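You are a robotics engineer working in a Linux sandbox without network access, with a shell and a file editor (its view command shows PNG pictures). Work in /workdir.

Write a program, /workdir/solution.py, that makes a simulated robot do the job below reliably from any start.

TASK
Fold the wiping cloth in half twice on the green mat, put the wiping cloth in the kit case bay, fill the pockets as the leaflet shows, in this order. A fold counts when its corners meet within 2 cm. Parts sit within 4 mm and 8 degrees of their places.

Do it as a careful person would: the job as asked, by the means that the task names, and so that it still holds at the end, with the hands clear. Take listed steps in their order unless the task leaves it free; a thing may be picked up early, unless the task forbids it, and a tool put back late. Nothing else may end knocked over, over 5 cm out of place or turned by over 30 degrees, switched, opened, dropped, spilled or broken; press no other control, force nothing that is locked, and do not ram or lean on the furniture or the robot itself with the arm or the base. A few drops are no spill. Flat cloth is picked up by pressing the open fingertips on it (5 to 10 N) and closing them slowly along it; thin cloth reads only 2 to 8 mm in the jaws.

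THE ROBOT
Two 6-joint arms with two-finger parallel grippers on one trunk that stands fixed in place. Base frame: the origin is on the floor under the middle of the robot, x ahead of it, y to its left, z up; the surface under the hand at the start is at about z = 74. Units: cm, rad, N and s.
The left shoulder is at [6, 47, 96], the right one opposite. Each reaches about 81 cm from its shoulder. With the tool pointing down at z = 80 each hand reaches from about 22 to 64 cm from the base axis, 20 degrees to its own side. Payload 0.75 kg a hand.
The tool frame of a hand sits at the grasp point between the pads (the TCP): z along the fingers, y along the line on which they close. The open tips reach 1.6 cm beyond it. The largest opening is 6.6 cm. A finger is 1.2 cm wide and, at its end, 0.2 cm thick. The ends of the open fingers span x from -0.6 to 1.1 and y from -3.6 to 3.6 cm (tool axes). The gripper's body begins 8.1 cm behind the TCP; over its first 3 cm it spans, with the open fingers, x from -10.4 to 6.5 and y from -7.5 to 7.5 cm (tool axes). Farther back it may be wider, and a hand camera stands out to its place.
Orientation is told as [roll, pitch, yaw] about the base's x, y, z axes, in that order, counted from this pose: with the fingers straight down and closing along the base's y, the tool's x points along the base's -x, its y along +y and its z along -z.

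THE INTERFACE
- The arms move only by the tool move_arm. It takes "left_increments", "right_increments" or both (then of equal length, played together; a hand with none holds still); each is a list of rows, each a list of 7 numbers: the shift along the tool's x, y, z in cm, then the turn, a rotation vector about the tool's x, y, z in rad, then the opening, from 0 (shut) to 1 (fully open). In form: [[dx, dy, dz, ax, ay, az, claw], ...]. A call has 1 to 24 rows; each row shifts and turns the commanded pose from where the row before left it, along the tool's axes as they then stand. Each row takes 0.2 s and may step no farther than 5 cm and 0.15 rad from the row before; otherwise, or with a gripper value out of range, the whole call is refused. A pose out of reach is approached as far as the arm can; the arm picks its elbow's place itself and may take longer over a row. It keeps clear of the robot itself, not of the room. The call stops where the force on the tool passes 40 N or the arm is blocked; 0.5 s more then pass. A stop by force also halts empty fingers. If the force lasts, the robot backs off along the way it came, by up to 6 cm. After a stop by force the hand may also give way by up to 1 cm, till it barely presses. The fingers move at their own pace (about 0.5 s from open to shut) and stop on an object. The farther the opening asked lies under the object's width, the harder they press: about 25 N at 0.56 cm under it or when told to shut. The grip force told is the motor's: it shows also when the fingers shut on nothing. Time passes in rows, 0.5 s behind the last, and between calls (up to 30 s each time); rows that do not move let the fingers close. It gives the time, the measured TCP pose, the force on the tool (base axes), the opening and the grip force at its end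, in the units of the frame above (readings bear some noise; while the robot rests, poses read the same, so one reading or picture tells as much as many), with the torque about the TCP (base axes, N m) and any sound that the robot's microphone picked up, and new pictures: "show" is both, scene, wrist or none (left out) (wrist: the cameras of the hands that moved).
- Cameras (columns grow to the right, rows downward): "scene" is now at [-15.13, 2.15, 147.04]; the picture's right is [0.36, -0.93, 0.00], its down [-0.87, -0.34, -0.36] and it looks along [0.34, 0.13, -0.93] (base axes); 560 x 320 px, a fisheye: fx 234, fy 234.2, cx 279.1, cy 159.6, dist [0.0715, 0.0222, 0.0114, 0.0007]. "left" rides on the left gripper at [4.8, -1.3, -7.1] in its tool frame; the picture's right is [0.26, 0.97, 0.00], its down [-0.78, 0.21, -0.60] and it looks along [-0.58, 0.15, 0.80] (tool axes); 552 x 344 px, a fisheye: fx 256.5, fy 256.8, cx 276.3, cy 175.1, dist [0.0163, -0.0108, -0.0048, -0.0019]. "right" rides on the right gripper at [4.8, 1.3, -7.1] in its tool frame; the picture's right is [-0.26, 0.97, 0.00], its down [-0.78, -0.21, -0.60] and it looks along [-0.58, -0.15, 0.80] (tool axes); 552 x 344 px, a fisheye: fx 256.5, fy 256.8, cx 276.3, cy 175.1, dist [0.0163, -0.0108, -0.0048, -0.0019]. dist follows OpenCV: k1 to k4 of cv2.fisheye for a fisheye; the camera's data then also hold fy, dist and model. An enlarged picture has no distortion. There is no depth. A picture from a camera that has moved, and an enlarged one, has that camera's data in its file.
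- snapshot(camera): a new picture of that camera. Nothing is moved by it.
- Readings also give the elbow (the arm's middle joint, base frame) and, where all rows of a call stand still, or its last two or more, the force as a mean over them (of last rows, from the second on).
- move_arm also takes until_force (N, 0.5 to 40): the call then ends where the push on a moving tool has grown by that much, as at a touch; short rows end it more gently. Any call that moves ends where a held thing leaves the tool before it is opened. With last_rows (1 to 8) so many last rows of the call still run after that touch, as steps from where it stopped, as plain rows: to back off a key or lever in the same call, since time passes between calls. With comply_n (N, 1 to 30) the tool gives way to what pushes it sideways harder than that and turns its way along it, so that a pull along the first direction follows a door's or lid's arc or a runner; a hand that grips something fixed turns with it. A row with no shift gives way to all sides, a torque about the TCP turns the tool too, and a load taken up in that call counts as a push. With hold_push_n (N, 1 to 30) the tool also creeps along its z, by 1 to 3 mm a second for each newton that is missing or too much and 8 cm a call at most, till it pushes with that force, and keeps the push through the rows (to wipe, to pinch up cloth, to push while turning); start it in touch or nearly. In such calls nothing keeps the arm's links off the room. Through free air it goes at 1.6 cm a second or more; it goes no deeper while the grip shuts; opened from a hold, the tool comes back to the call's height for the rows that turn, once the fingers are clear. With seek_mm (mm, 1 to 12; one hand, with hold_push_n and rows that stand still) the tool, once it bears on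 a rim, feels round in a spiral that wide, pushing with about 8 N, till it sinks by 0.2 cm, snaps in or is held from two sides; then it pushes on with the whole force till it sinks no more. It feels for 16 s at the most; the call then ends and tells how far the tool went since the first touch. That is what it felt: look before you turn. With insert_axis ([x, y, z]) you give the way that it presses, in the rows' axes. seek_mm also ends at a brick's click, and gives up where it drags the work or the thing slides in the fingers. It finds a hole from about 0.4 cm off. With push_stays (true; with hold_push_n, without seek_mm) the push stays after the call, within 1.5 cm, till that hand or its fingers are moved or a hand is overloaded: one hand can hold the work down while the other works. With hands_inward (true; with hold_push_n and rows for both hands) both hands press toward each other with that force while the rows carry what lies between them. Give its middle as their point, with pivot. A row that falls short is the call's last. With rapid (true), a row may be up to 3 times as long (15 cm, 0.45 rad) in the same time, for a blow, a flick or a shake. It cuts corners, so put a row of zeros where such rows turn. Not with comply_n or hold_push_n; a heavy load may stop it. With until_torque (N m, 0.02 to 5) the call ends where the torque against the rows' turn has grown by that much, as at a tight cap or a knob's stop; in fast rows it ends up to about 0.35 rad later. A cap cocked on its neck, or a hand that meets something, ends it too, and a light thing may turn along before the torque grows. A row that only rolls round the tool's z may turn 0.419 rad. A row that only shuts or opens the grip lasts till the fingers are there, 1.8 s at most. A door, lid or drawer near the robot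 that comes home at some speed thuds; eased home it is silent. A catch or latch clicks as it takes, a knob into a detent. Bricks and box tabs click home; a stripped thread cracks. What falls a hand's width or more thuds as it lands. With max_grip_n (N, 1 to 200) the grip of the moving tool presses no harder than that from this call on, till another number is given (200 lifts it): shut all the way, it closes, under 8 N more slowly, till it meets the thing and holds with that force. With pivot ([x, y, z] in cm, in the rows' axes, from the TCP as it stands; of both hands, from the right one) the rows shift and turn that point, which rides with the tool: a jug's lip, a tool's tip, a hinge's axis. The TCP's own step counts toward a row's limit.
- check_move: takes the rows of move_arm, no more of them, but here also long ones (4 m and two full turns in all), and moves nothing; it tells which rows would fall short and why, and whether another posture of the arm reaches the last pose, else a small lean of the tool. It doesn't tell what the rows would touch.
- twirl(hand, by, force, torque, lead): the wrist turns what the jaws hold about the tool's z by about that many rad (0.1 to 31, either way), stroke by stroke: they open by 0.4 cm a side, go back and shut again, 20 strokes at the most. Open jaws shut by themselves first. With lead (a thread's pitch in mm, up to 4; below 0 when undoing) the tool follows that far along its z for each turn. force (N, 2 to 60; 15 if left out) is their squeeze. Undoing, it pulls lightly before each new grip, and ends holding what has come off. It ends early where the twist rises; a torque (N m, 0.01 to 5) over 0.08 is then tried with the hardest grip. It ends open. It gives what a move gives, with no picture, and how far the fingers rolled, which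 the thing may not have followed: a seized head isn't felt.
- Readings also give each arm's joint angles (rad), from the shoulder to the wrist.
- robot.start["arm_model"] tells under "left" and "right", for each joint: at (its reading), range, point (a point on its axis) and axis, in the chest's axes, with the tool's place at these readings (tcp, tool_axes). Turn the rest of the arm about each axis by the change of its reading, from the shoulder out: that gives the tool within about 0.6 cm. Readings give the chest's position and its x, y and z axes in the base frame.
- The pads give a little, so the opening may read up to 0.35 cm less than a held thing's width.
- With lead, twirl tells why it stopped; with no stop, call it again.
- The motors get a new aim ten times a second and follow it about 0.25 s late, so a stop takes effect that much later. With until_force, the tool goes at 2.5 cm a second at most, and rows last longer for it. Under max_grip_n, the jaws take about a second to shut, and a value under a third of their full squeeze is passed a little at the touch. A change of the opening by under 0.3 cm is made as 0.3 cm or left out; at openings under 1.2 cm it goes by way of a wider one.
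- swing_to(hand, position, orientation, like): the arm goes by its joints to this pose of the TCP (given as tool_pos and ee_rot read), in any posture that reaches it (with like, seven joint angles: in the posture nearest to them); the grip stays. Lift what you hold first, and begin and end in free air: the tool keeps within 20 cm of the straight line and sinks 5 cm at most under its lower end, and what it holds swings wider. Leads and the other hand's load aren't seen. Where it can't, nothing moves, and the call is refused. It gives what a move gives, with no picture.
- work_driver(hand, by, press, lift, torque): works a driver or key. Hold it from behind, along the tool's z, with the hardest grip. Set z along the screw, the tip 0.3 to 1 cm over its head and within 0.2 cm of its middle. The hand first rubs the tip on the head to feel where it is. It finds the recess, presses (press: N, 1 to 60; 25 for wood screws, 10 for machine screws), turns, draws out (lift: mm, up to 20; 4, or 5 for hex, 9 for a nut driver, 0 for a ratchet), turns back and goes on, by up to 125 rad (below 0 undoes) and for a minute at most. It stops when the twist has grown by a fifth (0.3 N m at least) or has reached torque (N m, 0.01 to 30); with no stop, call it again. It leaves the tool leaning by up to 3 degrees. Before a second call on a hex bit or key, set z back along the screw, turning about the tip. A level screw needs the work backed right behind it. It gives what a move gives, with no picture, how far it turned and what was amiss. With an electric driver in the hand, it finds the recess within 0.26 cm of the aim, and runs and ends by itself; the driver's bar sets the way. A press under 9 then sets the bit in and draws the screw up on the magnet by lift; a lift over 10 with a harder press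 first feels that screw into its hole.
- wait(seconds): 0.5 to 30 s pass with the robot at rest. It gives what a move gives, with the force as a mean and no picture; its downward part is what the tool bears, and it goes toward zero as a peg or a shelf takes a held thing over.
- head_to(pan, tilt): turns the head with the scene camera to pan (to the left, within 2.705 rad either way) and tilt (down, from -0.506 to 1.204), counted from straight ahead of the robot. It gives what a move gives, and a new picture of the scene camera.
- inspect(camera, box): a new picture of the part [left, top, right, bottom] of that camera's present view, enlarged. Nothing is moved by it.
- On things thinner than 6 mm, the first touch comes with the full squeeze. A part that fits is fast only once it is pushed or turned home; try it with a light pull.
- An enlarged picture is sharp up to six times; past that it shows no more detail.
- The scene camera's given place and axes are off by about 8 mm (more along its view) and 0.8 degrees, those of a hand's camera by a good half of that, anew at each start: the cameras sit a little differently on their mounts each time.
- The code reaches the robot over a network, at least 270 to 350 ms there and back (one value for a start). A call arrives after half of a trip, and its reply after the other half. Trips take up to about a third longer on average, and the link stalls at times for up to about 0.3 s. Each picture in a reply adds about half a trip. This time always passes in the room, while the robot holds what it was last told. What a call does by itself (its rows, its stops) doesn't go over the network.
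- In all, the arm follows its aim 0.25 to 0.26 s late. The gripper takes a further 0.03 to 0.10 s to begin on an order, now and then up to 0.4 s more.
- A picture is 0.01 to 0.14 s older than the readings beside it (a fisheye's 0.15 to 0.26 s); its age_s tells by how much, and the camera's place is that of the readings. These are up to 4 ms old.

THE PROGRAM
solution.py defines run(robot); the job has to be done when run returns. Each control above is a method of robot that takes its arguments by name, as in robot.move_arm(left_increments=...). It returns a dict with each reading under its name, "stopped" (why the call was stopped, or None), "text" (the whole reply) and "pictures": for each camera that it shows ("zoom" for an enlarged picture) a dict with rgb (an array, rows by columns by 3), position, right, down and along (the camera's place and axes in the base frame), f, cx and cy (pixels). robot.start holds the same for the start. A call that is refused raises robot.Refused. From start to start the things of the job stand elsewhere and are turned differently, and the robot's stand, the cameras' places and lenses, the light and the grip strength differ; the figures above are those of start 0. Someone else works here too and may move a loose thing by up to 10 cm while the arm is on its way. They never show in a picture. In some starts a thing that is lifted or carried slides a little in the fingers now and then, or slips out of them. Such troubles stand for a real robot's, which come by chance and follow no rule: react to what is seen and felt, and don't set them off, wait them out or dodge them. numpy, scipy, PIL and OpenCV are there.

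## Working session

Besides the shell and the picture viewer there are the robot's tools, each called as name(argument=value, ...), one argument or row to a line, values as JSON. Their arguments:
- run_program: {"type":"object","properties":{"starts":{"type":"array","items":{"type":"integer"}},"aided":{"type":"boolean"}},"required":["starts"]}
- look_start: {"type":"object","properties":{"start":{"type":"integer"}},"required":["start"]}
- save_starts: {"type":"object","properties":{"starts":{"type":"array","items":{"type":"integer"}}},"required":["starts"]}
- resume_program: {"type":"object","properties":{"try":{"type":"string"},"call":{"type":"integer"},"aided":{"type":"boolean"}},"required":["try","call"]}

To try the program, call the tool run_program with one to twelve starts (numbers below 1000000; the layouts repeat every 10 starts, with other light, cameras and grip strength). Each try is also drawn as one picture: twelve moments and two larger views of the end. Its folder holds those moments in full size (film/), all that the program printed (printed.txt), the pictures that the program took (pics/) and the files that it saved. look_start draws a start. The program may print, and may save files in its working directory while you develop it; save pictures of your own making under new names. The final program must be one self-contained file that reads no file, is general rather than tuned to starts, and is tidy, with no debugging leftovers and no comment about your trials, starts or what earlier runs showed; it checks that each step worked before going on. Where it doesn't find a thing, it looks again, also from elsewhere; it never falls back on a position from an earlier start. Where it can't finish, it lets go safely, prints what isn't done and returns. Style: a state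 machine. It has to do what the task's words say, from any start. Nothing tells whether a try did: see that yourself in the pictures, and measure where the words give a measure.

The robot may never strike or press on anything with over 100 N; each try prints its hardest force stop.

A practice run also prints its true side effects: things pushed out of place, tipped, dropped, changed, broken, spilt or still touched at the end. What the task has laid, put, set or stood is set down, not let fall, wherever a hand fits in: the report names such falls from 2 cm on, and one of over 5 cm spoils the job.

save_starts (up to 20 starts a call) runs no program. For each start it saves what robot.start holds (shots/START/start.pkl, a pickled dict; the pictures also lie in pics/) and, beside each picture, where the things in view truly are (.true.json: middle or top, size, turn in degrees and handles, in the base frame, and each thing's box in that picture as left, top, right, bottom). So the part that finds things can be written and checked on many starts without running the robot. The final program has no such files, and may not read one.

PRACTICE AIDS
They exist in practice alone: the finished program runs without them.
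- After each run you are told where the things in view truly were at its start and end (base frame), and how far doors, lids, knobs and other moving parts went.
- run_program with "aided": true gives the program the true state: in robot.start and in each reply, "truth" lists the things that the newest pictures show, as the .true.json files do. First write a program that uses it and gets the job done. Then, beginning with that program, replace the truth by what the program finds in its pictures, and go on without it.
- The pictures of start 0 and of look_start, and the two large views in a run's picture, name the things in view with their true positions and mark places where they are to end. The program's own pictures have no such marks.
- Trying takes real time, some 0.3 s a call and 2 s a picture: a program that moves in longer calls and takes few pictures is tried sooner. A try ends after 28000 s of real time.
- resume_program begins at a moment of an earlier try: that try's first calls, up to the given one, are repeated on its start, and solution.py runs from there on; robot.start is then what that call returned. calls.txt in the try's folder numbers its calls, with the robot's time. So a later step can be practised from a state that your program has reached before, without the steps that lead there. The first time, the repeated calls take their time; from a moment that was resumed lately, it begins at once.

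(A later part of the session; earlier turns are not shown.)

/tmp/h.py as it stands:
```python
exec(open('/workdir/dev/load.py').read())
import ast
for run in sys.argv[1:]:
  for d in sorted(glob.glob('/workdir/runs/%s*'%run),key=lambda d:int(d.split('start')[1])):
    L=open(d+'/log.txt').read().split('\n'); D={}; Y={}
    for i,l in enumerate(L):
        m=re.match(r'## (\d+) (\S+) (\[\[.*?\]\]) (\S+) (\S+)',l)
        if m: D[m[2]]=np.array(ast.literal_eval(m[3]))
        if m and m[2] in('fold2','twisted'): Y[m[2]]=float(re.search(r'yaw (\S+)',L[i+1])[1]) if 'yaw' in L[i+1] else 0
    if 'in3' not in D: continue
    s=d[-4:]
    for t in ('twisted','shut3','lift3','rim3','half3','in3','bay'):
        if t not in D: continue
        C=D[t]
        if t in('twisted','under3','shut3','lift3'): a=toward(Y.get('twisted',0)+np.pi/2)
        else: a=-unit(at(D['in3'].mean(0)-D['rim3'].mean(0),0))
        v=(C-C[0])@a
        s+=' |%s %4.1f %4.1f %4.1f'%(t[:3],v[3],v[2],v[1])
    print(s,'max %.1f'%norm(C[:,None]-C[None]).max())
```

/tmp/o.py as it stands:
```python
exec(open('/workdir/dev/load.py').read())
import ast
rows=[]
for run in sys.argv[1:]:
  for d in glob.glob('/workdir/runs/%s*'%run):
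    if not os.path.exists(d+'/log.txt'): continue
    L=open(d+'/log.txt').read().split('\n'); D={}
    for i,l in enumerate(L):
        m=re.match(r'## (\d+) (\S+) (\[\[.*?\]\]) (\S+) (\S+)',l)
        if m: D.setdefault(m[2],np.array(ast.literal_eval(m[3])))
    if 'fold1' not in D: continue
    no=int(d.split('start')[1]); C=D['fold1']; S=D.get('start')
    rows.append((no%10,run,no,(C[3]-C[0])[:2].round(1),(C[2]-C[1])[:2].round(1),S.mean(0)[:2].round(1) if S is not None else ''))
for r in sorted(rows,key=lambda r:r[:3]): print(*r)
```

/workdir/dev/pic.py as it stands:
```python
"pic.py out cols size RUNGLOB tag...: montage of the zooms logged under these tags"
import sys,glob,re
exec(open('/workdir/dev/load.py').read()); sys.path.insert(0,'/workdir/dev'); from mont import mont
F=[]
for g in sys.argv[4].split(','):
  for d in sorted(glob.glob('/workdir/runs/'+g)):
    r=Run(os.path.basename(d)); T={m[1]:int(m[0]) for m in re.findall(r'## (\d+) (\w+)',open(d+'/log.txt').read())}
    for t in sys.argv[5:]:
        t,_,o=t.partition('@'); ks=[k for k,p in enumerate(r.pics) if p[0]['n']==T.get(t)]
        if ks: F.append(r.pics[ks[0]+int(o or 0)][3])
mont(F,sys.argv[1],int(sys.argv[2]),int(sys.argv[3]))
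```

run_program(
  starts=[600,610,620,604,614,624,601,603,605,606,607,609],
  aided=true,
)

```text
start 600: the program ran to its end; ended at 338 s after 175 calls; force stops 0; side effects: none; picture: runs/053_start600/film.png
truly, at the start (base frame, cm): wiping cloth middle [48.6, 9.9, 74.1], its own corners [[30.6, 25.3, 74.1], [33.3, -6.9, 74.1], [65.5, -4.9, 74.1], [62.9, 27.3, 74.1]], 100% lying open; green mat top [48.5, 10.0, 74.0], turned -90.0 degrees; kit case bay top [52.5, -25.8, 74.4], turned 86.0 degrees; kit case middle [46.6, -25.3, 76.0], turned 86.0 degrees; air duster can middle [72.6, 31.2, 78.8], turned -16.0 degrees; swab tube middle [32.3, 37.9, 78.2], turned -21.0 degrees; solvent bottle middle [58.7, 54.7, 78.2], turned -72.0 degrees; grease stick middle [49.1, 57.6, 77.7], turned 135.0 degrees; wipes box middle [37.7, 56.0, 76.9], turned -66.0 degrees; ferrule cleaner middle [59.5, 42.1, 78.0], turned 2.0 degrees; eye loupe middle [31.7, 58.3, 76.5], turned 137.0 degrees; dust cap pot middle [51.2, 33.6, 76.5], turned 147.0 degrees; leaflet middle [77.6, -9.1, 87.3], turned -85.0 degrees
truly, at the end (base frame, cm): wiping cloth middle [51.8, -26.1, 75.0], its own corners [[60.2, -18.7, 74.5], [58.0, -19.8, 75.3], [59.5, -18.3, 75.0], [60.5, -18.7, 74.7]], 29% lying open; green mat top [48.5, 10.0, 74.0], turned -90.0 degrees; kit case bay top [52.5, -25.8, 74.4], turned 86.0 degrees; kit case middle [46.6, -25.3, 76.0], turned 86.0 degrees; air duster can middle [72.6, 31.2, 78.8], turned -16.0 degrees; swab tube middle [32.3, 37.9, 78.2], turned -21.0 degrees; solvent bottle middle [58.7, 54.7, 78.2], turned -72.0 degrees; grease stick middle [49.1, 57.6, 77.7], turned 135.0 degrees; wipes box middle [37.7, 56.0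, 76.9], turned -66.0 degrees; ferrule cleaner middle [59.5, 42.1, 78.0], turned 2.0 degrees; eye loupe middle [31.7, 58.3, 76.5], turned 137.0 degrees; dust cap pot middle [51.2, 33.6, 76.5], turned 147.0 degrees; black coax jumper middle [34.1, -49.0, 74.3]; black coax plug middle [42.7, -51.4, 74.7], turned 85.0 degrees; aerial board middle [40.0, -75.0, 76.1], turned -90.0 degrees; black coax plug middle [42.7, -46.6, 74.7], turned 86.0 degrees
Not done: seat the air duster can; seat the swab tube; seat the solvent bottle; seat the grease stick; seat the wipes box; seat the ferrule cleaner; seat the eye loupe; seat the dust cap pot

start 610: the program ran to its end; ended at 325 s after 175 calls; force stops 0; side effects: none; picture: runs/053_start610/film.png
truly, at the start (base frame, cm): wiping cloth middle [48.6, 9.9, 74.1], its own corners [[30.6, 25.3, 74.1], [33.3, -6.9, 74.1], [65.5, -4.9, 74.1], [62.9, 27.3, 74.1]], 100% lying open; green mat top [48.5, 10.0, 74.0], turned -90.0 degrees; kit case bay top [52.5, -25.8, 74.4], turned 86.0 degrees; kit case middle [46.6, -25.3, 76.0], turned 86.0 degrees; air duster can middle [72.6, 31.2, 78.8], turned -16.0 degrees; swab tube middle [32.3, 37.9, 78.2], turned -21.0 degrees; solvent bottle middle [58.7, 54.7, 78.2], turned -72.0 degrees; grease stick middle [49.1, 57.6, 77.7], turned 135.0 degrees; wipes box middle [37.7, 56.0, 76.9], turned -66.0 degrees; ferrule cleaner middle [59.5, 42.1, 78.0], turned 2.0 degrees; eye loupe middle [31.7, 58.3, 76.5], turned 137.0 degrees; dust cap pot middle [51.2, 33.6, 76.5], turned 147.0 degrees
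truly, at the end (base frame, cm): wiping cloth middle [51.6, -24.7, 75.0], its own corners [[58.7, -16.5, 74.5], [59.6, -18.5, 75.1], [59.1, -15.6, 74.8], [59.1, -17.6, 74.6]], 28% lying open; green mat top [48.5, 10.0, 74.0], turned -90.0 degrees; kit case bay top [52.5, -25.8, 74.4], turned 86.0 degrees; kit case middle [46.6, -25.3, 76.0], turned 86.0 degrees; air duster can middle [72.6, 31.2, 78.8], turned -16.0 degrees; swab tube middle [32.3, 37.9, 78.2], turned -21.0 degrees; solvent bottle middle [58.7, 54.7, 78.2], turned -72.0 degrees; grease stick middle [49.1, 57.6, 77.7], turned 135.0 degrees; wipes box middle [37.7, 56.0, 76.9], turned -66.0 degrees; ferrule cleaner middle [59.5, 42.1, 78.0], turned 2.0 degrees; eye loupe middle [31.7, 58.3, 76.5], turned 137.0 degrees; dust cap pot middle [51.2, 33.6, 76.5], turned 147.0 degrees; black coax jumper middle [34.1, -49.0, 74.3]; black coax plug middle [42.7, -51.4, 74.7], turned 85.0 degrees; aerial board middle [40.0, -75.0, 76.1], turned -90.0 degrees; black coax plug middle [42.7, -46.6, 74.7], turned 86.0 degrees
Not done: seat the air duster can; seat the swab tube; seat the solvent bottle; seat the grease stick; seat the wipes box; seat the ferrule cleaner; seat the eye loupe; seat the dust cap pot

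start 620: the program ran to its end; ended at 325 s after 176 calls; force stops 0; side effects: none; picture: runs/053_start620/film.png
truly, at the start (base frame, cm): wiping cloth middle [48.6, 9.9, 74.1], its own corners [[30.6, 25.3, 74.1], [33.3, -6.9, 74.1], [65.5, -4.9, 74.1], [62.9, 27.3, 74.1]], 100% lying open; green mat top [48.5, 10.0, 74.0], turned -90.0 degrees; kit case bay top [52.5, -25.8, 74.4], turned 86.0 degrees; kit case middle [46.6, -25.3, 76.0], turned 86.0 degrees; air duster can middle [72.6, 31.2, 78.8], turned -16.0 degrees; swab tube middle [32.3, 37.9, 78.2], turned -21.0 degrees; solvent bottle middle [58.7, 54.7, 78.2], turned -72.0 degrees; grease stick middle [49.1, 57.6, 77.7], turned 135.0 degrees; wipes box middle [37.7, 56.0, 76.9], turned -66.0 degrees; ferrule cleaner middle [59.5, 42.1, 78.0], turned 2.0 degrees; eye loupe middle [31.7, 58.3, 76.5], turned 137.0 degrees; dust cap pot middle [51.2, 33.6, 76.5], turned 147.0 degrees; leaflet middle [77.6, -9.1, 87.3], turned -85.0 degrees
truly, at the end (base frame, cm): wiping cloth middle [51.4, -25.9, 75.0], its own corners [[59.8, -18.9, 74.5], [59.3, -19.2, 75.0], [59.8, -17.9, 74.7], [59.8, -20.0, 74.6]], 27% lying open; green mat top [48.5, 10.0, 74.0], turned -90.0 degrees; kit case bay top [52.5, -25.8, 74.4], turned 86.0 degrees; kit case middle [46.6, -25.3, 76.0], turned 86.0 degrees; air duster can middle [72.6, 31.2, 78.8], turned -16.0 degrees; swab tube middle [32.3, 37.9, 78.2], turned -21.0 degrees; solvent bottle middle [58.7, 54.7, 78.2], turned -72.0 degrees; grease stick middle [49.1, 57.6, 77.7], turned 135.0 degrees; wipes box middle [37.7, 56.0, 76.9], turned -66.0 degrees; ferrule cleaner middle [59.5, 42.1, 78.0], turned 2.0 degrees; eye loupe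 middle [31.7, 58.3, 76.5], turned 137.0 degrees; dust cap pot middle [51.2, 33.6, 76.5], turned 147.0 degrees; black coax jumper middle [34.1, -49.0, 74.3]; aerial board middle [40.0, -75.0, 76.1], turned -90.0 degrees; black coax plug middle [42.7, -51.4, 74.7], turned 85.0 degrees; black coax plug middle [42.7, -46.6, 74.7], turned 86.0 degrees
Not done: seat the air duster can; seat the swab tube; seat the solvent bottle; seat the grease stick; seat the wipes box; seat the ferrule cleaner; seat the eye loupe; seat the dust cap pot

start 604: the program ran to its end; ended at 358 s after 189 calls; force stops 0; side effects: none; picture: runs/053_start604/film.png
truly, at the start (base frame, cm): wiping cloth middle [47.5, 5.6, 74.1], its own corners [[28.6, 19.7, 74.1], [33.4, -12.2, 74.1], [65.4, -8.0, 74.4], [60.6, 23.9, 74.1]], 100% lying open; green mat top [43.5, 5.0, 74.0], turned -90.0 degrees; kit case bay top [45.4, -33.8, 74.4], turned 98.0 degrees; kit case middle [39.5, -34.6, 76.0], turned 98.0 degrees; air duster can middle [30.9, 41.7, 78.8], turned 116.0 degrees; swab tube middle [68.8, 23.4, 78.2], turned -51.0 degrees; solvent bottle middle [59.4, 37.6, 78.2], turned 132.0 degrees; grease stick middle [23.5, 36.2, 77.7], turned 58.0 degrees; wipes box middle [29.0, 33.7, 76.9], turned -107.0 degrees; ferrule cleaner middle [35.6, 28.7, 78.0], turned -95.0 degrees; eye loupe middle [44.8, 30.7, 76.5], turned 34.0 degrees; dust cap pot middle [52.9, 41.4, 76.5], turned 78.0 degrees
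truly, at the end (base frame, cm): wiping cloth middle [44.5, -34.3, 74.9], its own corners [[52.0, -26.5, 74.5], [51.2, -26.7, 75.1], [51.5, -24.9, 74.7], [52.2, -27.7, 74.7]], 29% lying open; green mat top [43.5, 5.0, 74.0], turned -90.0 degrees; kit case bay top [45.4, -33.8, 74.4], turned 98.0 degrees; kit case middle [39.6, -34.6, 76.0], turned 98.0 degrees; air duster can middle [30.9, 41.7, 78.8], turned 116.0 degrees; swab tube middle [68.8, 23.4, 78.2], turned -51.0 degrees; solvent bottle middle [59.4, 37.6, 78.2], turned 132.0 degrees; grease stick middle [23.5, 36.2, 77.7], turned 58.0 degrees; wipes box middle [29.0, 33.7, 76.9], turned -107.0 degrees; ferrule cleaner middle [35.6, 28.7, 78.0], turned -95.0 degrees; eye loupe middle [44.8, 30.7, 76.5], turned 34.0 degrees; dust cap pot middle [52.9, 41.4, 76.5], turned 78.0 degrees; black coax jumper middle [29.1, -54.0, 74.3]; black coax plug middle [37.7, -56.4, 74.7], turned 85.0 degrees; black coax plug middle [37.7, -51.6, 74.7], turned 86.0 degrees; yellow coax plug middle [45.3, -56.4, 74.7], turned -91.0 degrees
Not done: seat the air duster can; seat the swab tube; seat the solvent bottle; seat the grease stick; seat the wipes box; seat the ferrule cleaner; seat the eye loupe; seat the dust cap pot

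start 614: the program ran to its end; ended at 345 s after 187 calls; force stops 0; side effects: none; picture: runs/053_start614/film.png
truly, at the start (base frame, cm): wiping cloth middle [47.5, 5.6, 74.1], its own corners [[28.6, 19.7, 74.1], [33.4, -12.2, 74.1], [65.4, -8.0, 74.4], [60.6, 23.9, 74.1]], 100% lying open; green mat top [43.5, 5.0, 74.0], turned -90.0 degrees; kit case bay top [45.4, -33.8, 74.4], turned 98.0 degrees; kit case middle [39.5, -34.6, 76.0], turned 98.0 degrees; air duster can middle [30.9, 41.7, 78.8], turned 116.0 degrees; swab tube middle [68.8, 23.4, 78.2], turned -51.0 degrees; solvent bottle middle [59.4, 37.6, 78.2], turned 132.0 degrees; grease stick middle [23.5, 36.2, 77.7], turned 58.0 degrees; wipes box middle [29.0, 33.7, 76.9], turned -107.0 degrees; ferrule cleaner middle [35.6, 28.7, 78.0], turned -95.0 degrees; eye loupe middle [44.8, 30.7, 76.5], turned 34.0 degrees; dust cap pot middle [52.9, 41.4, 76.5], turned 78.0 degrees
truly, at the end (base frame, cm): wiping cloth middle [44.7, -34.6, 75.0], its own corners [[52.5, -26.9, 74.5], [51.5, -26.8, 75.0], [51.7, -25.5, 74.6], [52.6, -28.0, 74.7]], 28% lying open; green mat top [43.5, 5.0, 74.0], turned -90.0 degrees; kit case bay top [45.4, -33.8, 74.4], turned 98.0 degrees; kit case middle [39.6, -34.6, 76.0], turned 98.0 degrees; air duster can middle [30.9, 41.7, 78.8], turned 116.0 degrees; swab tube middle [68.8, 23.4, 78.2], turned -51.0 degrees; solvent bottle middle [59.4, 37.6, 78.2], turned 132.0 degrees; grease stick middle [23.5, 36.2, 77.7], turned 58.0 degrees; wipes box middle [29.0, 33.7, 76.9], turned -107.0 degrees; ferrule cleaner middle [35.6, 28.7, 78.0], turned -95.0 degrees; eye loupe middle [44.8, 30.7, 76.5], turned 34.0 degrees; dust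 cap pot middle [52.9, 41.4, 76.5], turned 78.0 degrees; black coax jumper middle [29.1, -54.0, 74.3]; black coax plug middle [37.7, -56.4, 74.7], turned 85.0 degrees; black coax plug middle [37.7, -51.6, 74.7], turned 86.0 degrees; yellow coax plug middle [45.3, -56.4, 74.7], turned -91.0 degrees
Not done: seat the air duster can; seat the swab tube; seat the solvent bottle; seat the grease stick; seat the wipes box; seat the ferrule cleaner; seat the eye loupe; seat the dust cap pot

start 624: the program ran to its end; ended at 393 s after 226 calls; force stops 0; side effects: none; picture: runs/053_start624/film.png
truly, at the start (base frame, cm): wiping cloth middle [47.5, 5.6, 74.1], its own corners [[28.6, 19.7, 74.1], [33.4, -12.2, 74.1], [65.4, -8.0, 74.4], [60.6, 23.9, 74.1]], 100% lying open; green mat top [43.5, 5.0, 74.0], turned -90.0 degrees; kit case bay top [45.4, -33.8, 74.4], turned 98.0 degrees; kit case middle [39.5, -34.6, 76.0], turned 98.0 degrees; air duster can middle [30.9, 41.7, 78.8], turned 116.0 degrees; swab tube middle [68.8, 23.4, 78.2], turned -51.0 degrees; solvent bottle middle [59.4, 37.6, 78.2], turned 132.0 degrees; grease stick middle [23.5, 36.2, 77.7], turned 58.0 degrees; wipes box middle [29.0, 33.7, 76.9], turned -107.0 degrees; ferrule cleaner middle [35.6, 28.7, 78.0], turned -95.0 degrees; eye loupe middle [44.8, 30.7, 76.5], turned 34.0 degrees; dust cap pot middle [52.9, 41.4, 76.5], turned 78.0 degrees; leaflet middle [73.6, -22.4, 87.3], turned -92.0 degrees
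truly, at the end (base frame, cm): wiping cloth middle [42.3, 5.4, 74.2], its own corners [[59.1, -1.5, 74.1], [27.4, -2.5, 74.1], [26.1, -2.5, 74.1], [57.7, -2.2, 74.1]], 53% lying open; green mat top [43.5, 5.0, 74.0], turned -90.0 degrees; kit case bay top [45.4, -33.8, 74.4], turned 98.0 degrees; kit case middle [39.5, -34.6, 76.0], turned 98.0 degrees; air duster can middle [30.9, 41.7, 78.8], turned 116.0 degrees; swab tube middle [68.8, 23.4, 78.2], turned -51.0 degrees; solvent bottle middle [59.4, 37.6, 78.2], turned 132.0 degrees; grease stick middle [23.5, 36.2, 77.7], turned 58.0 degrees; wipes box middle [29.0, 33.7, 76.9], turned -107.0 degrees; ferrule cleaner middle [35.6, 28.7, 78.0], turned -95.0 degrees; eye loupe middle [44.8, 30.7, 76.5], turned 34.0 degrees; dust cap pot middle [52.9, 41.4, 76.5], turned 78.0 degrees; black coax plug middle [37.7, -51.6, 74.7], turned 86.0 degrees; yellow coax plug middle [45.3, -51.6, 74.7], turned -93.0 degrees; black coax jumper middle [29.1, -54.0, 74.3]; black coax plug middle [37.7, -56.4, 74.7], turned 85.0 degrees
fold_second: the cloth's lower layer does not lift
fold_second: the cloth's lower layer does not lift
fold_second: the cloth's lower layer does not lift
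fold_second: the cloth's lower layer does not lift
Not done: fold the cloth twice; put the cloth in the bay; seat the air duster can; seat the swab tube; seat the solvent bottle; seat the grease stick; seat the wipes box; seat the ferrule cleaner; seat the eye loupe; seat the dust cap pot

start 601: the program ran to its end; ended at 521 s after 289 calls; force stops 0; side effects: none; picture: runs/053_start601/film.png
truly, at the start (base frame, cm): wiping cloth middle [48.6, -0.1, 74.1], its own corners [[30.6, 15.3, 74.1], [33.2, -16.9, 74.1], [65.5, -14.9, 74.1], [62.9, 17.3, 74.1]], 100% lying open; green mat top [48.5, 0.0, 74.0], turned -90.0 degrees; kit case bay top [41.4, -34.6, 74.4], turned -110.0 degrees; kit case middle [46.9, -36.6, 76.0], turned -110.0 degrees; air duster can middle [58.2, 45.7, 78.8], turned 67.0 degrees; swab tube middle [27.6, 26.1, 78.2], turned 11.0 degrees; solvent bottle middle [38.5, 38.1, 78.2], turned -166.0 degrees; grease stick middle [49.1, 36.4, 77.7], turned -159.0 degrees; wipes box middle [48.0, 29.0, 76.9], turned 17.0 degrees; ferrule cleaner middle [68.4, 27.1, 78.0], turned -70.0 degrees; eye loupe middle [55.3, 38.1, 76.5], turned -148.0 degrees; dust cap pot middle [63.0, 27.1, 76.5], turned -57.0 degrees
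truly, at the end (base frame, cm): wiping cloth middle [39.8, -35.4, 75.0], its own corners [[49.7, -30.6, 74.5], [48.9, -30.5, 75.0], [49.3, -29.5, 74.9], [49.3, -30.8, 74.7]], 27% lying open; green mat top [48.5, 0.0, 74.0], turned -90.0 degrees; kit case bay top [41.4, -34.6, 74.4], turned -110.0 degrees; kit case middle [46.9, -36.6, 76.0], turned -110.0 degrees; air duster can middle [58.2, 45.7, 78.8], turned 67.0 degrees; swab tube middle [27.6, 26.1, 78.2], turned 11.0 degrees; solvent bottle middle [38.5, 38.1, 78.2], turned -166.0 degrees; grease stick middle [49.1, 36.4, 77.7], turned -159.0 degrees; wipes box middle [48.0, 29.0, 76.9], turned 17.0 degrees; ferrule cleaner middle [68.4, 27.1, 78.0], turned -70.0 degrees; eye loupe middle [55.3, 38.1, 76.5], turned -148.0 degrees; dust cap pot middle [63.0, 27.1, 76.5], turned -57.0 degrees; black coax jumper middle [34.1, -59.0, 74.3]; black coax plug middle [42.7, -61.4, 74.7], turned 85.0 degrees; black coax plug middle [42.7, -56.6, 74.7], turned 86.0 degrees; yellow coax plug middle [50.3, -61.4, 74.7], turned -91.0 degrees
fold_second: the cloth's lower layer does not lift
fold_second: the cloth's lower layer does not lift
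fold_second: the cloth's lower layer does not lift
Not done: seat the air duster can; seat the swab tube; seat the solvent bottle; seat the grease stick; seat the wipes box; seat the ferrule cleaner; seat the eye loupe; seat the dust cap pot

start 603: the program ran to its end; ended at 318 s after 176 calls; force stops 0; side effects: none; picture: runs/053_start603/film.png
truly, at the start (base frame, cm): wiping cloth middle [39.8, 6.1, 74.1], its own corners [[24.3, 23.9, 74.1], [22.4, -8.4, 74.1], [54.5, -10.9, 74.1], [56.5, 21.3, 74.1]], 100% lying open; green mat top [43.5, 5.0, 74.0], turned -90.0 degrees; kit case bay top [40.2, -36.2, 74.4], turned -89.0 degrees; kit case middle [46.1, -36.2, 76.0], turned -89.0 degrees; air duster can middle [51.9, 37.9, 78.8], turned -20.0 degrees; swab tube middle [30.0, 34.2, 78.2], turned 108.0 degrees; solvent bottle middle [65.4, 30.3, 78.2], turned 106.0 degrees; grease stick middle [59.5, 32.1, 77.7], turned -95.0 degrees; wipes box middle [35.9, 50.6, 76.9], turned -119.0 degrees; ferrule cleaner middle [23.8, 36.1, 78.0], turned 35.0 degrees; eye loupe middle [42.4, 40.3, 76.5], turned 45.0 degrees; dust cap pot middle [68.0, 43.3, 76.5], turned 7.0 degrees
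truly, at the end (base frame, cm): wiping cloth middle [40.3, -36.5, 75.0], its own corners [[48.6, -29.4, 74.5], [47.6, -29.5, 75.1], [48.1, -28.1, 74.8], [48.6, -30.0, 74.7]], 27% lying open; green mat top [43.5, 5.0, 74.0], turned -90.0 degrees; kit case bay top [40.2, -36.2, 74.4], turned -89.0 degrees; kit case middle [46.1, -36.2, 76.0], turned -89.0 degrees; air duster can middle [51.9, 37.9, 78.8], turned -20.0 degrees; swab tube middle [30.0, 34.2, 78.2], turned 108.0 degrees; solvent bottle middle [65.4, 30.3, 78.2], turned 106.0 degrees; grease stick middle [59.5, 32.1, 77.7], turned -95.0 degrees; wipes box middle [35.9, 50.6, 76.9], turned -119.0 degrees; ferrule cleaner middle [23.8, 36.1, 78.0], turned 35.0 degrees; eye loupe middle [42.4, 40.3, 76.5], turned 45.0 degrees; dust cap pot middle [68.0, 43.3, 76.5], turned 7.0 degrees; black coax jumper middle [29.1, -54.0, 74.3]; black coax plug middle [37.7, -56.4, 74.7], turned 85.0 degrees; black coax plug middle [37.7, -51.6, 74.7], turned 86.0 degrees; yellow coax plug middle [45.3, -56.4, 74.7], turned -91.0 degrees
Not done: seat the air duster can; seat the swab tube; seat the solvent bottle; seat the grease stick; seat the wipes box; seat the ferrule cleaner; seat the eye loupe; seat the dust cap pot

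start 605: the program ran to its end; ended at 344 s after 186 calls; force stops 0; side effects: none; picture: runs/053_start605/film.png
truly, at the start (base frame, cm): wiping cloth middle [51.0, 3.8, 74.1], its own corners [[34.1, 20.3, 74.1], [34.7, -12.0, 74.1], [67.0, -12.0, 74.1], [66.4, 20.3, 74.1]], 100% lying open; green mat top [48.5, 0.0, 74.0], turned -90.0 degrees; kit case bay top [45.5, -30.7, 74.4], turned -175.0 degrees; kit case middle [46.0, -36.5, 76.0], turned -175.0 degrees; air duster can middle [63.5, 35.6, 78.8], turned 47.0 degrees; swab tube middle [46.2, 27.2, 78.2], turned -122.0 degrees; solvent bottle middle [68.9, 28.1, 78.2], turned 156.0 degrees; grease stick middle [70.5, 36.7, 77.7], turned -84.0 degrees; wipes box middle [50.7, 36.4, 76.9], turned 174.0 degrees; ferrule cleaner middle [32.7, 40.3, 78.0], turned -67.0 degrees; eye loupe middle [73.7, 21.3, 76.5], turned -116.0 degrees; dust cap pot middle [35.1, 29.7, 76.5], turned 148.0 degrees
truly, at the end (base frame, cm): wiping cloth middle [44.9, -32.1, 75.0], its own corners [[51.4, -23.7, 74.5], [51.1, -23.4, 74.9], [50.7, -22.0, 74.5], [51.6, -24.9, 74.7]], 28% lying open; green mat top [48.5, 0.0, 74.0], turned -90.0 degrees; kit case bay top [45.5, -30.7, 74.4], turned -175.0 degrees; kit case middle [46.0, -36.5, 76.0], turned -175.0 degrees; air duster can middle [63.5, 35.6, 78.8], turned 47.0 degrees; swab tube middle [46.2, 27.2, 78.2], turned -122.0 degrees; solvent bottle middle [68.9, 28.1, 78.2], turned 156.0 degrees; grease stick middle [70.5, 36.7, 77.7], turned -84.0 degrees; wipes box middle [50.7, 36.4, 76.9], turned 174.0 degrees; ferrule cleaner middle [32.7, 40.3, 78.0], turned -67.0 degrees; eye loupe middle [73.7, 21.3, 76.5], turned -116.0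 degrees; dust cap pot middle [35.1, 29.7, 76.5], turned 148.0 degrees; black coax jumper middle [34.1, -59.0, 74.3]; black coax plug middle [42.7, -56.6, 74.7], turned 86.0 degrees; yellow coax plug middle [50.3, -61.4, 74.7], turned -91.0 degrees; yellow coax plug middle [50.3, -56.6, 74.7], turned -93.0 degrees
Not done: seat the air duster can; seat the swab tube; seat the solvent bottle; seat the grease stick; seat the wipes box; seat the ferrule cleaner; seat the eye loupe; seat the dust cap pot

start 606: the program ran to its end; ended at 337 s after 176 calls; force stops 0; side effects: none; picture: runs/053_start606/film.png
truly, at the start (base frame, cm): wiping cloth middle [43.2, 8.7, 74.1], its own corners [[24.7, 23.4, 74.1], [28.5, -8.7, 74.1], [60.6, -5.5, 74.1], [56.8, 26.6, 74.1]], 100% lying open; green mat top [43.5, 5.0, 74.0], turned -90.0 degrees; kit case bay top [38.0, -32.7, 74.4], turned -91.0 degrees; kit case middle [43.9, -32.9, 76.0], turned -91.0 degrees; air duster can middle [29.5, 54.3, 78.8], turned -9.0 degrees; swab tube middle [46.2, 38.1, 78.2], turned -157.0 degrees; solvent bottle middle [63.3, 42.7, 78.2], turned -18.0 degrees; grease stick middle [50.5, 29.3, 77.7], turned -138.0 degrees; wipes box middle [54.2, 36.0, 76.9], turned -44.0 degrees; ferrule cleaner middle [27.6, 42.9, 78.0], turned -79.0 degrees; eye loupe middle [36.3, 33.0, 76.5], turned 168.0 degrees; dust cap pot middle [27.9, 32.9, 76.5], turned 120.0 degrees; leaflet middle [72.6, -17.7, 87.3], turned -90.0 degrees
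truly, at the end (base frame, cm): wiping cloth middle [37.2, -33.6, 75.0], its own corners [[44.6, -26.0, 74.5], [45.3, -27.7, 75.0], [45.4, -25.7, 74.8], [45.7, -27.3, 74.5]], 27% lying open; green mat top [43.5, 5.0, 74.0], turned -90.0 degrees; kit case bay top [38.0, -32.7, 74.4], turned -91.0 degrees; kit case middle [43.9, -32.9, 76.0], turned -91.0 degrees; air duster can middle [29.5, 54.3, 78.8], turned -9.0 degrees; swab tube middle [46.2, 38.1, 78.2], turned -157.0 degrees; solvent bottle middle [63.3, 42.7, 78.2], turned -18.0 degrees; grease stick middle [50.5, 29.3, 77.7], turned -138.0 degrees; wipes box middle [54.2, 36.0, 76.9], turned -44.0 degrees; ferrule cleaner middle [27.6, 42.9, 78.0], turned -79.0 degrees; eye loupe middle [36.3, 33.0, 76.5], turned 168.0 degrees; dust cap pot middle [27.9, 32.9, 76.5], turned 120.0 degrees; black coax jumper middle [29.1, -54.0, 74.3]; black coax plug middle [37.7, -56.4, 74.7], turned 85.0 degrees; black coax plug middle [37.7, -51.6, 74.7], turned 86.0 degrees; yellow coax plug middle [45.3, -56.4, 74.7], turned -91.0 degrees
Not done: seat the air duster can; seat the swab tube; seat the solvent bottle; seat the grease stick; seat the wipes box; seat the ferrule cleaner; seat the eye loupe; seat the dust cap pot

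start 607: the program ran to its end; ended at 325 s after 175 calls; force stops 0; side effects: none; picture: runs/053_start607/film.png
truly, at the start (base frame, cm): wiping cloth middle [43.6, 4.9, 74.1], its own corners [[25.6, 20.4, 74.1], [28.3, -11.9, 74.1], [60.5, -9.9, 74.1], [57.9, 22.3, 74.1]], 100% lying open; green mat top [43.5, 5.0, 74.0], turned -90.0 degrees; kit case bay top [32.6, -28.8, 74.4], turned -83.0 degrees; kit case middle [38.5, -28.1, 76.0], turned -83.0 degrees; air duster can middle [67.7, 31.7, 78.8], turned 178.0 degrees; swab tube middle [55.0, 39.2, 78.2], turned 94.0 degrees; solvent bottle middle [62.0, 41.6, 78.2], turned -97.0 degrees; grease stick middle [45.6, 43.5, 77.7], turned -135.0 degrees; wipes box middle [23.9, 32.2, 76.9], turned 119.0 degrees; ferrule cleaner middle [22.7, 38.9, 78.0], turned 66.0 degrees; eye loupe middle [36.2, 40.8, 76.5], turned 111.0 degrees; dust cap pot middle [40.3, 29.4, 76.5], turned 153.0 degrees; leaflet middle [71.1, -24.3, 87.3], turned -90.0 degrees
truly, at the end (base frame, cm): wiping cloth middle [32.0, -29.8, 75.0], its own corners [[38.4, -22.0, 74.5], [38.4, -21.0, 74.8], [38.3, -19.3, 74.8], [38.8, -22.9, 74.7]], 29% lying open; green mat top [43.5, 5.0, 74.0], turned -90.0 degrees; kit case bay top [32.6, -28.8, 74.4], turned -83.0 degrees; kit case middle [38.5, -28.1, 76.0], turned -83.0 degrees; air duster can middle [67.7, 31.7, 78.8], turned 178.0 degrees; swab tube middle [55.0, 39.2, 78.2], turned 94.0 degrees; solvent bottle middle [62.0, 41.6, 78.2], turned -97.0 degrees; grease stick middle [45.6, 43.5, 77.7], turned -135.0 degrees; wipes box middle [23.9, 32.2, 76.9], turned 119.0 degrees; ferrule cleaner middle [22.7, 38.9, 78.0], turned 66.0 degrees; eye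 loupe middle [36.2, 40.8, 76.5], turned 111.0 degrees; dust cap pot middle [40.3, 29.4, 76.5], turned 153.0 degrees; black coax jumper middle [29.1, -54.0, 74.3]; black coax plug middle [37.7, -56.4, 74.7], turned 85.0 degrees; black coax plug middle [37.7, -51.6, 74.7], turned 86.0 degrees; yellow coax plug middle [45.3, -56.4, 74.7], turned -91.0 degrees
Not done: seat the air duster can; seat the swab tube; seat the solvent bottle; seat the grease stick; seat the wipes box; seat the ferrule cleaner; seat the eye loupe; seat the dust cap pot

start 609: the program ran to its end; ended at 311 s after 176 calls; force stops 0; side effects: none; picture: runs/053_start609/film.png
truly, at the start (base frame, cm): wiping cloth middle [44.6, -0.9, 74.1], its own corners [[30.2, 17.8, 74.1], [26.3, -14.3, 74.1], [58.3, -18.8, 74.1], [62.2, 13.3, 74.1]], 100% lying open; green mat top [48.5, 0.0, 74.0], turned -90.0 degrees; kit case bay top [42.6, -38.0, 74.4], turned -76.0 degrees; kit case middle [48.4, -36.5, 76.0], turned -76.0 degrees; air duster can middle [40.0, 27.9, 78.8], turned 179.0 degrees; swab tube middle [34.0, 39.7, 78.2], turned -139.0 degrees; solvent bottle middle [31.2, 33.3, 78.2], turned 16.0 degrees; grease stick middle [50.8, 37.9, 77.7], turned -91.0 degrees; wipes box middle [58.6, 46.1, 76.9], turned -178.0 degrees; ferrule cleaner middle [54.2, 30.2, 78.0], turned -49.0 degrees; eye loupe middle [75.5, 21.2, 76.5], turned -29.0 degrees; dust cap pot middle [40.5, 35.8, 76.5], turned -48.0 degrees
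truly, at the end (base frame, cm): wiping cloth middle [42.0, -38.8, 75.0], its own corners [[48.3, -29.6, 74.5], [48.0, -30.7, 75.1], [48.0, -29.4, 75.0], [48.4, -30.4, 74.7]], 27% lying open; green mat top [48.5, 0.0, 74.0], turned -90.0 degrees; kit case bay top [42.6, -38.0, 74.4], turned -76.0 degrees; kit case middle [48.4, -36.5, 76.0], turned -76.0 degrees; air duster can middle [40.0, 27.9, 78.8], turned 179.0 degrees; swab tube middle [34.0, 39.7, 78.2], turned -139.0 degrees; solvent bottle middle [31.2, 33.3, 78.2], turned 16.0 degrees; grease stick middle [50.8, 37.9, 77.7], turned -91.0 degrees; wipes box middle [58.6, 46.1, 76.9], turned -178.0 degrees; ferrule cleaner middle [54.2, 30.2, 78.0], turned -49.0 degrees; eye loupe middle [75.5, 21.2, 76.5], turned -29.0 degrees; dust cap pot middle [40.5, 35.8, 76.5], turned -48.0 degrees; black coax jumper middle [34.1, -59.0, 74.3]; black coax plug middle [42.7, -61.4, 74.7], turned 85.0 degrees; black coax plug middle [42.7, -56.6, 74.7], turned 86.0 degrees; yellow coax plug middle [50.3, -61.4, 74.7], turned -91.0 degrees
Not done: seat the air duster can; seat the swab tube; seat the solvent bottle; seat the grease stick; seat the wipes box; seat the ferrule cleaner; seat the eye loupe; seat the dust cap pot
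```

```bash
cd /workdir; python3 dev/pairs.py '053*'; python3 /tmp/g.py 053; python3 /tmp/h.py 053| sed -e 's/|hal[^|]*//'; python3 /tmp/o.py 053; grep -H "^gap" runs/053*/log.txt | sed 's/runs.053_start//;s/.log.txt//' | tr '\n' ' '; for n in 624 601 605; do grep MOUTH runs/053_start$n/log.txt | tr '\n' ' '; echo; done
```

```text
t600 |turned -0.5  0.3 -0.3  1.4 |fold2 -0.5  0.4  0.7  1.8 -0.1 -1.7  3.0 |bay  0.0  0.3  1.5  1.5 -0.4 -1.6  2.8
t601 |turned -0.7  0.2 -0.7  0.2 |fold2 -0.7  0.1  0.7  0.2  0.6 -0.4  1.4 |bay -0.3 -0.3  1.1  0.0  0.5 -0.6  1.3
t603 |turned -0.8  0.2 -0.6  0.3 |fold2 -0.8  0.1  0.5  0.7  0.6 -0.4  1.3 |bay -0.6  0.0  1.4  0.5  0.9 -0.8  2.0
t604 |turned -1.3  0.3 -1.5  0.5 |fold2 -1.2  0.4  1.3  0.6  0.8 -0.3  2.0 |bay -1.2  0.0  1.7  0.5  1.4 -0.6  2.9
t605 |turned -0.8  0.4 -0.7  0.2 |fold2 -0.8  0.3  1.0 -0.1  1.1  0.4  2.0 |bay -1.2  0.1  1.4 -0.3  1.6 -0.5  3.0
t606 |turned -1.2  0.6 -1.1  0.3 |fold2 -1.1  1.1  1.2  0.2  0.1  0.0  1.5 |bay -1.3  1.1  2.0  0.1 -0.0  0.2  2.0
t607 |turned -0.9  0.2 -0.7  0.3 |fold2 -1.0  0.3  0.6  0.8  0.5  0.5  1.5 |bay -1.0  0.3  1.7  0.2  2.3  0.1  3.6
t609 |turned -0.5  0.0 -0.5  0.3 |fold2 -0.6  0.1  0.7  0.5  0.4 -0.5  1.1 |bay -0.8 -0.1  1.3  0.3  0.0 -0.4  1.3
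t610 |turned -1.1  0.6 -1.1  0.3 |fold2 -1.2  0.6  0.9  0.5  0.6  0.5  1.7 |bay -1.1  0.4  2.9 -0.5 -0.0  0.4  3.0
t614 |turned -1.1  0.1 -1.1  0.5 |fold2 -1.1  0.2  1.0  0.4  0.8 -0.8  2.0 |bay -1.1 -0.0  1.3  0.4  1.4 -0.8  2.7
t620 |turned -1.1  0.3 -0.9  0.3 |fold2 -1.1  0.2  0.9  0.4  0.6 -0.2  1.6 |bay -1.1  0.1  1.3  0.4  0.9 -0.3  2.1
3-0 (ahead,out) 2-1 (ahead,out) off (ahead,out) max
fold1    [-0.81  0.24 -0.68  0.47] [0.2  0.17 0.2  0.37]
turned   [-0.91  0.3  -0.84  0.42] [0.26 0.19 0.32 0.33]
fold2    [-0.91  0.35  0.87  0.55  0.54 -0.26  1.75] [0.23 0.27 0.22 0.46 0.32 0.61 0.49]
twisted  [-0.78  0.27  0.94  0.58  0.76 -0.35  1.92] [0.34 0.35 0.24 0.48 0.59 0.6  0.64]
bay      [-0.88  0.17  1.6   0.28  0.79 -0.42  2.43] [0.4  0.35 0.48 0.48 0.81 0.53 0.71]
t600 hold [3.2 4.2] |la1 -2.7 -2.8 |la0 -0.9 -3.5 |la2 -1.3 -3.1 y-0.1 z3.4 |fo2 -0.1 -1.7 y-5.2 z0.8 |twd  0.0 -1.8 |un3  0.0 -1.8 |sh3  0.0 -1.8 |li3 -0.3 -1.7 |bay -0.4 -1.6
t601 hold [3.4 3.5] |la1 -1.1 -1.4 |la0  0.1 -1.7 |la2  0.2 -1.7 y 0.1 z3.9 |fo2  0.6 -0.4 y-4.3 z0.3 |twd  0.5 -0.3 |un3  0.5 -0.2 |sh3  0.5 -0.2 |li3  0.4 -0.3 |bay  0.5 -0.6
t603 hold [2.7 3.7] |la1 -1.7 -1.1 |la0 -0.1 -1.6 |la2 -0.0 -1.6 y 0.0 z3.6 |fo2  0.6 -0.4 y-5.2 z0.4 |twd  0.5 -0.5 |un3  0.5 -0.4 |sh3  0.5 -0.5 |li3  0.7 -0.3 |bay  0.9 -0.8
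t604 hold [3.  3.6] |la1 -1.2 -1.3 |la0  0.5 -1.4 |la2 -0.0 -1.3 y 0.0 z3.4 |fo2  0.8 -0.3 y-4.1 z0.5 |twd  2.2 -0.9 |un3  2.1 -0.8 |sh3  2.1 -0.9 |li3  1.9 -0.9 |bay  1.4 -0.6
t605 hold [2.4 4. ] |la1 -2.1 -1.5 |la0 -0.4 -1.5 |la2 -0.2 -1.6 y 0.0 z4.0 |fo2  1.1  0.4 y-4.6 z0.3 |twd  1.2  0.3 |un3  1.1  0.3 |sh3  1.2  0.3 |li3  1.2  0.2 |bay  1.6 -0.5
t606 hold [3.2 2.9] |la1 -2.3 -1.6 |la0 -0.4 -1.9 |la2 -0.5 -1.8 y 0.1 z3.6 |fo2  0.1  0.0 y-5.3 z0.5 |twd  0.1 -0.0 |un3  0.1  0.0 |sh3  0.1  0.0 |li3 -0.1  0.0 |bay -0.0  0.2
t607 hold [2.6 3.7] |la1 -1.6 -1.3 |la0  0.2 -1.7 |la2 -0.3 -1.6 y-0.1 z4.1 |fo2  0.5  0.5 y-5.0 z0.3 |twd  1.3  0.2 |un3  1.4  0.2 |sh3  1.4  0.2 |li3  1.8  0.1 |bay  2.3  0.1
t609 hold [3.  3.9] |la1 -1.4 -1.8 |la0  0.2 -2.0 |la2  0.0 -1.9 y 0.0 z3.7 |fo2  0.4 -0.5 y-4.6 z0.4 |twd  0.4 -0.5 |un3  0.3 -0.5 |sh3  0.3 -0.5 |li3  0.3 -0.5 |bay  0.0 -0.4
t610 hold [2.7 4. ] |la1 -1.4 -1.0 |la0  0.2 -1.0 |la2  0.2 -1.0 y 0.0 z5.3 |fo2  0.6  0.5 y-0.0 z0.3 |twd  0.7  0.5 |un3  0.7  0.5 |sh3  0.7  0.5 |li3  0.4  0.4 |bay -0.0  0.4
t614 hold [3.1 3.6] |la1 -1.4 -1.8 |la0 -0.1 -1.8 |la2  0.3 -2.0 y 0.0 z4.1 |fo2  0.8 -0.8 y-4.6 z0.3 |twd  0.9 -0.7 |un3  0.9 -0.7 |sh3  0.9 -0.7 |li3  1.0 -0.6 |bay  1.4 -0.8
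t620 hold [3.  3.8] |la1 -1.9 -1.6 |la0  0.0 -1.8 |la2 -0.1 -1.5 y 0.2 z4.2 |fo2  0.6 -0.2 y-4.4 z0.3 |twd  0.6 -0.2 |un3  0.6 -0.2 |sh3  0.6 -0.3 |li3  0.6 -0.2 |bay  0.9 -0.3
t600 |twi -0.4  0.2 -0.4 |shu -0.3  0.2 -0.3 |lif -0.4  0.2 -1.0 |rim -0.3  0.3 -0.7 |in3  0.0  0.4 -1.1 |bay  0.0  0.4 -1.2 max 2.8
t601 |twi -0.6  0.6 -0.1 |shu -0.6  0.6 -0.2 |lif -0.7  0.6 -0.4 |rim -0.6  0.7 -0.2 |in3 -0.4  0.9 -0.2 |bay -0.3  0.9 -0.2 max 1.3
t603 |twi -0.8  0.4 -0.3 |shu -0.8  0.4 -0.3 |lif -0.8  0.6 -0.0 |rim -0.9  0.8  0.3 |in3 -0.6  1.2 -0.2 |bay -0.6  1.3 -0.1 max 2.0
t604 |twi  0.0  3.0  1.4 |shu -0.1  2.8  1.3 |lif -0.2  2.7  1.0 |rim -0.5  2.5  1.0 |in3 -1.2  1.6 -0.2 |bay -1.2  1.7 -0.1 max 2.9
t605 |twi -0.8  1.3  0.3 |shu -0.9  1.2  0.3 |lif -0.8  1.3  0.3 |rim -1.1  1.4  0.2 |in3 -1.2  1.8  0.2 |bay -1.2  1.8  0.3 max 3.0
t606 |twi -1.1  0.1 -1.0 |shu -1.2  0.1 -1.0 |lif -1.1  0.1 -1.4 |rim -1.3  0.1 -1.4 |in3 -1.3  0.2 -1.8 |bay -1.3  0.3 -1.7 max 2.0
t607 |twi -0.9  1.3  0.4 |shu -0.9  1.5  0.5 |lif -1.0  1.8  0.8 |rim -1.0  2.3  1.3 |in3 -1.0  2.7  1.0 |bay -1.0  2.7  1.0 max 3.6
t609 |twi -0.7  0.4 -0.4 |shu -0.6  0.4 -0.4 |lif -0.7  0.4 -0.6 |rim -0.6  0.6 -0.4 |in3 -0.8  0.3 -1.1 |bay -0.8  0.3 -1.0 max 1.3
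t610 |twi -1.0  0.6 -0.3 |shu -1.0  0.6 -0.3 |lif -1.0  0.7 -0.9 |rim -1.0  0.8 -1.2 |in3 -1.2  0.9 -2.1 |bay -1.1  0.9 -2.0 max 3.0
t614 |twi -1.1  0.8 -0.2 |shu -1.1  0.8 -0.1 |lif -1.1  0.9  0.0 |rim -1.1  1.2  0.2 |in3 -1.1  1.3  0.0 |bay -1.1  1.5  0.2 max 2.7
t620 |twi -1.1  0.5 -0.4 |shu -1.1  0.5 -0.4 |lif -1.1  0.5 -0.4 |rim -1.1  0.7 -0.2 |in3 -1.1  0.9 -0.3 |bay -1.1  1.0 -0.3 max 2.1
0 053 600 [ 0.3 -0.4] [ 1.5 -0.3] [48.1 10.2]
0 053 610 [ 0.5 -1. ] [ 0.3 -0.7] [48.1 10.2]
0 053 620 [ 0.2 -1. ] [ 0.2 -0.9] [48.1 10.2]
1 053 601 [ 0.1 -0.7] [ 0.3 -0.6] [48.1  0.2]
3 053 603 [ 0.2 -0.7] [ 0.4 -0.6] [39.4  6.5]
4 053 604 [ 0.3 -1.1] [ 0.7 -1. ] [47.   5.8]
4 053 614 [ 0.  -0.9] [ 0.7 -0.8] [47.   5.8]
4 053 624 [ 0.3 -1.3] [ 0.5 -1.1] [47.   5.8]
5 053 605 [ 0.3 -0.7] [ 0.2 -0.6] [50.6  4.2]
6 053 606 [ 0.6 -1. ] [ 0.3 -0.9] [42.7  9. ]
7 053 607 [ 0.2 -0.8] [ 0.3 -0.6] [43.1  5.2]
9 053 609 [ 0.  -0.6] [ 0.3 -0.5] [44.2 -0.5]
600:gap 0.78 601:gap 0.89 603:gap 1.02 604:gap 0.45 605:gap 0.45 606:gap 0.74 607:gap 0.31 609:gap 0.79 610:gap 0.97 614:gap 0.45 620:gap 0.4 MOUTH [2.4 2.5 1.1] MOUTH [2.9 2.4 1. ] MOUTH [3.5 2.1 1. ] MOUTH [4.2 2.1 1. ] MOUTH [2.5 2.4 0.9] MOUTH [3.  2.3 0.9] MOUTH [3.6 2.  0.8] MOUTH [4.3 1.8 0.8] MOUTH [2.3 2.2 0.9] MOUTH [2.8 2.  0.9] MOUTH [3.4 2.  0.9] MOUTH [4.1 2.  0.9] MOUTH [2.5 2.3 0.5] MOUTH [3.  2.1 0.5] MOUTH [3.6 1.8 0.4] MOUTH [4.3 1.5 0.4] 
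MOUTH [2.4 2.7 1. ] MOUTH [2.8 2.8 1. ] MOUTH [3.4 2.4 1. ] MOUTH [4.  2.  1.1] MOUTH [2.3 3.2 0.9] MOUTH [2.7 3.1 0.9] MOUTH [3.4 2.3 0.9] MOUTH [3.9 2.1 1. ] MOUTH [2.3 3.1 0.8] MOUTH [2.7 2.9 0.7] MOUTH [3.4 2.2 0.8] MOUTH [3.9 2.1 0.9] MOUTH [2.4 2.6 1.2] 
MOUTH [2.  3.3 3. ] Traceback (most recent call last):
  File "/tmp/g.py", line 23, in <module>
    if t in('laid2','rel1','rel2','rel3','rel4','fold2'): s+=' y%4.1f z%3.1f'%(C[[0,3],1].mean()-D['late0'][[0,3],1].mean(),v[2])
                                                                                                 ~^^^^^^^^^
KeyError: 'late0'
```

```bash
cd /workdir; python3 dev/pic.py view/a.png 6 320 '053_start6[01]?,053_start620' shut3 rim3 half3
```

```text
(no output)
```

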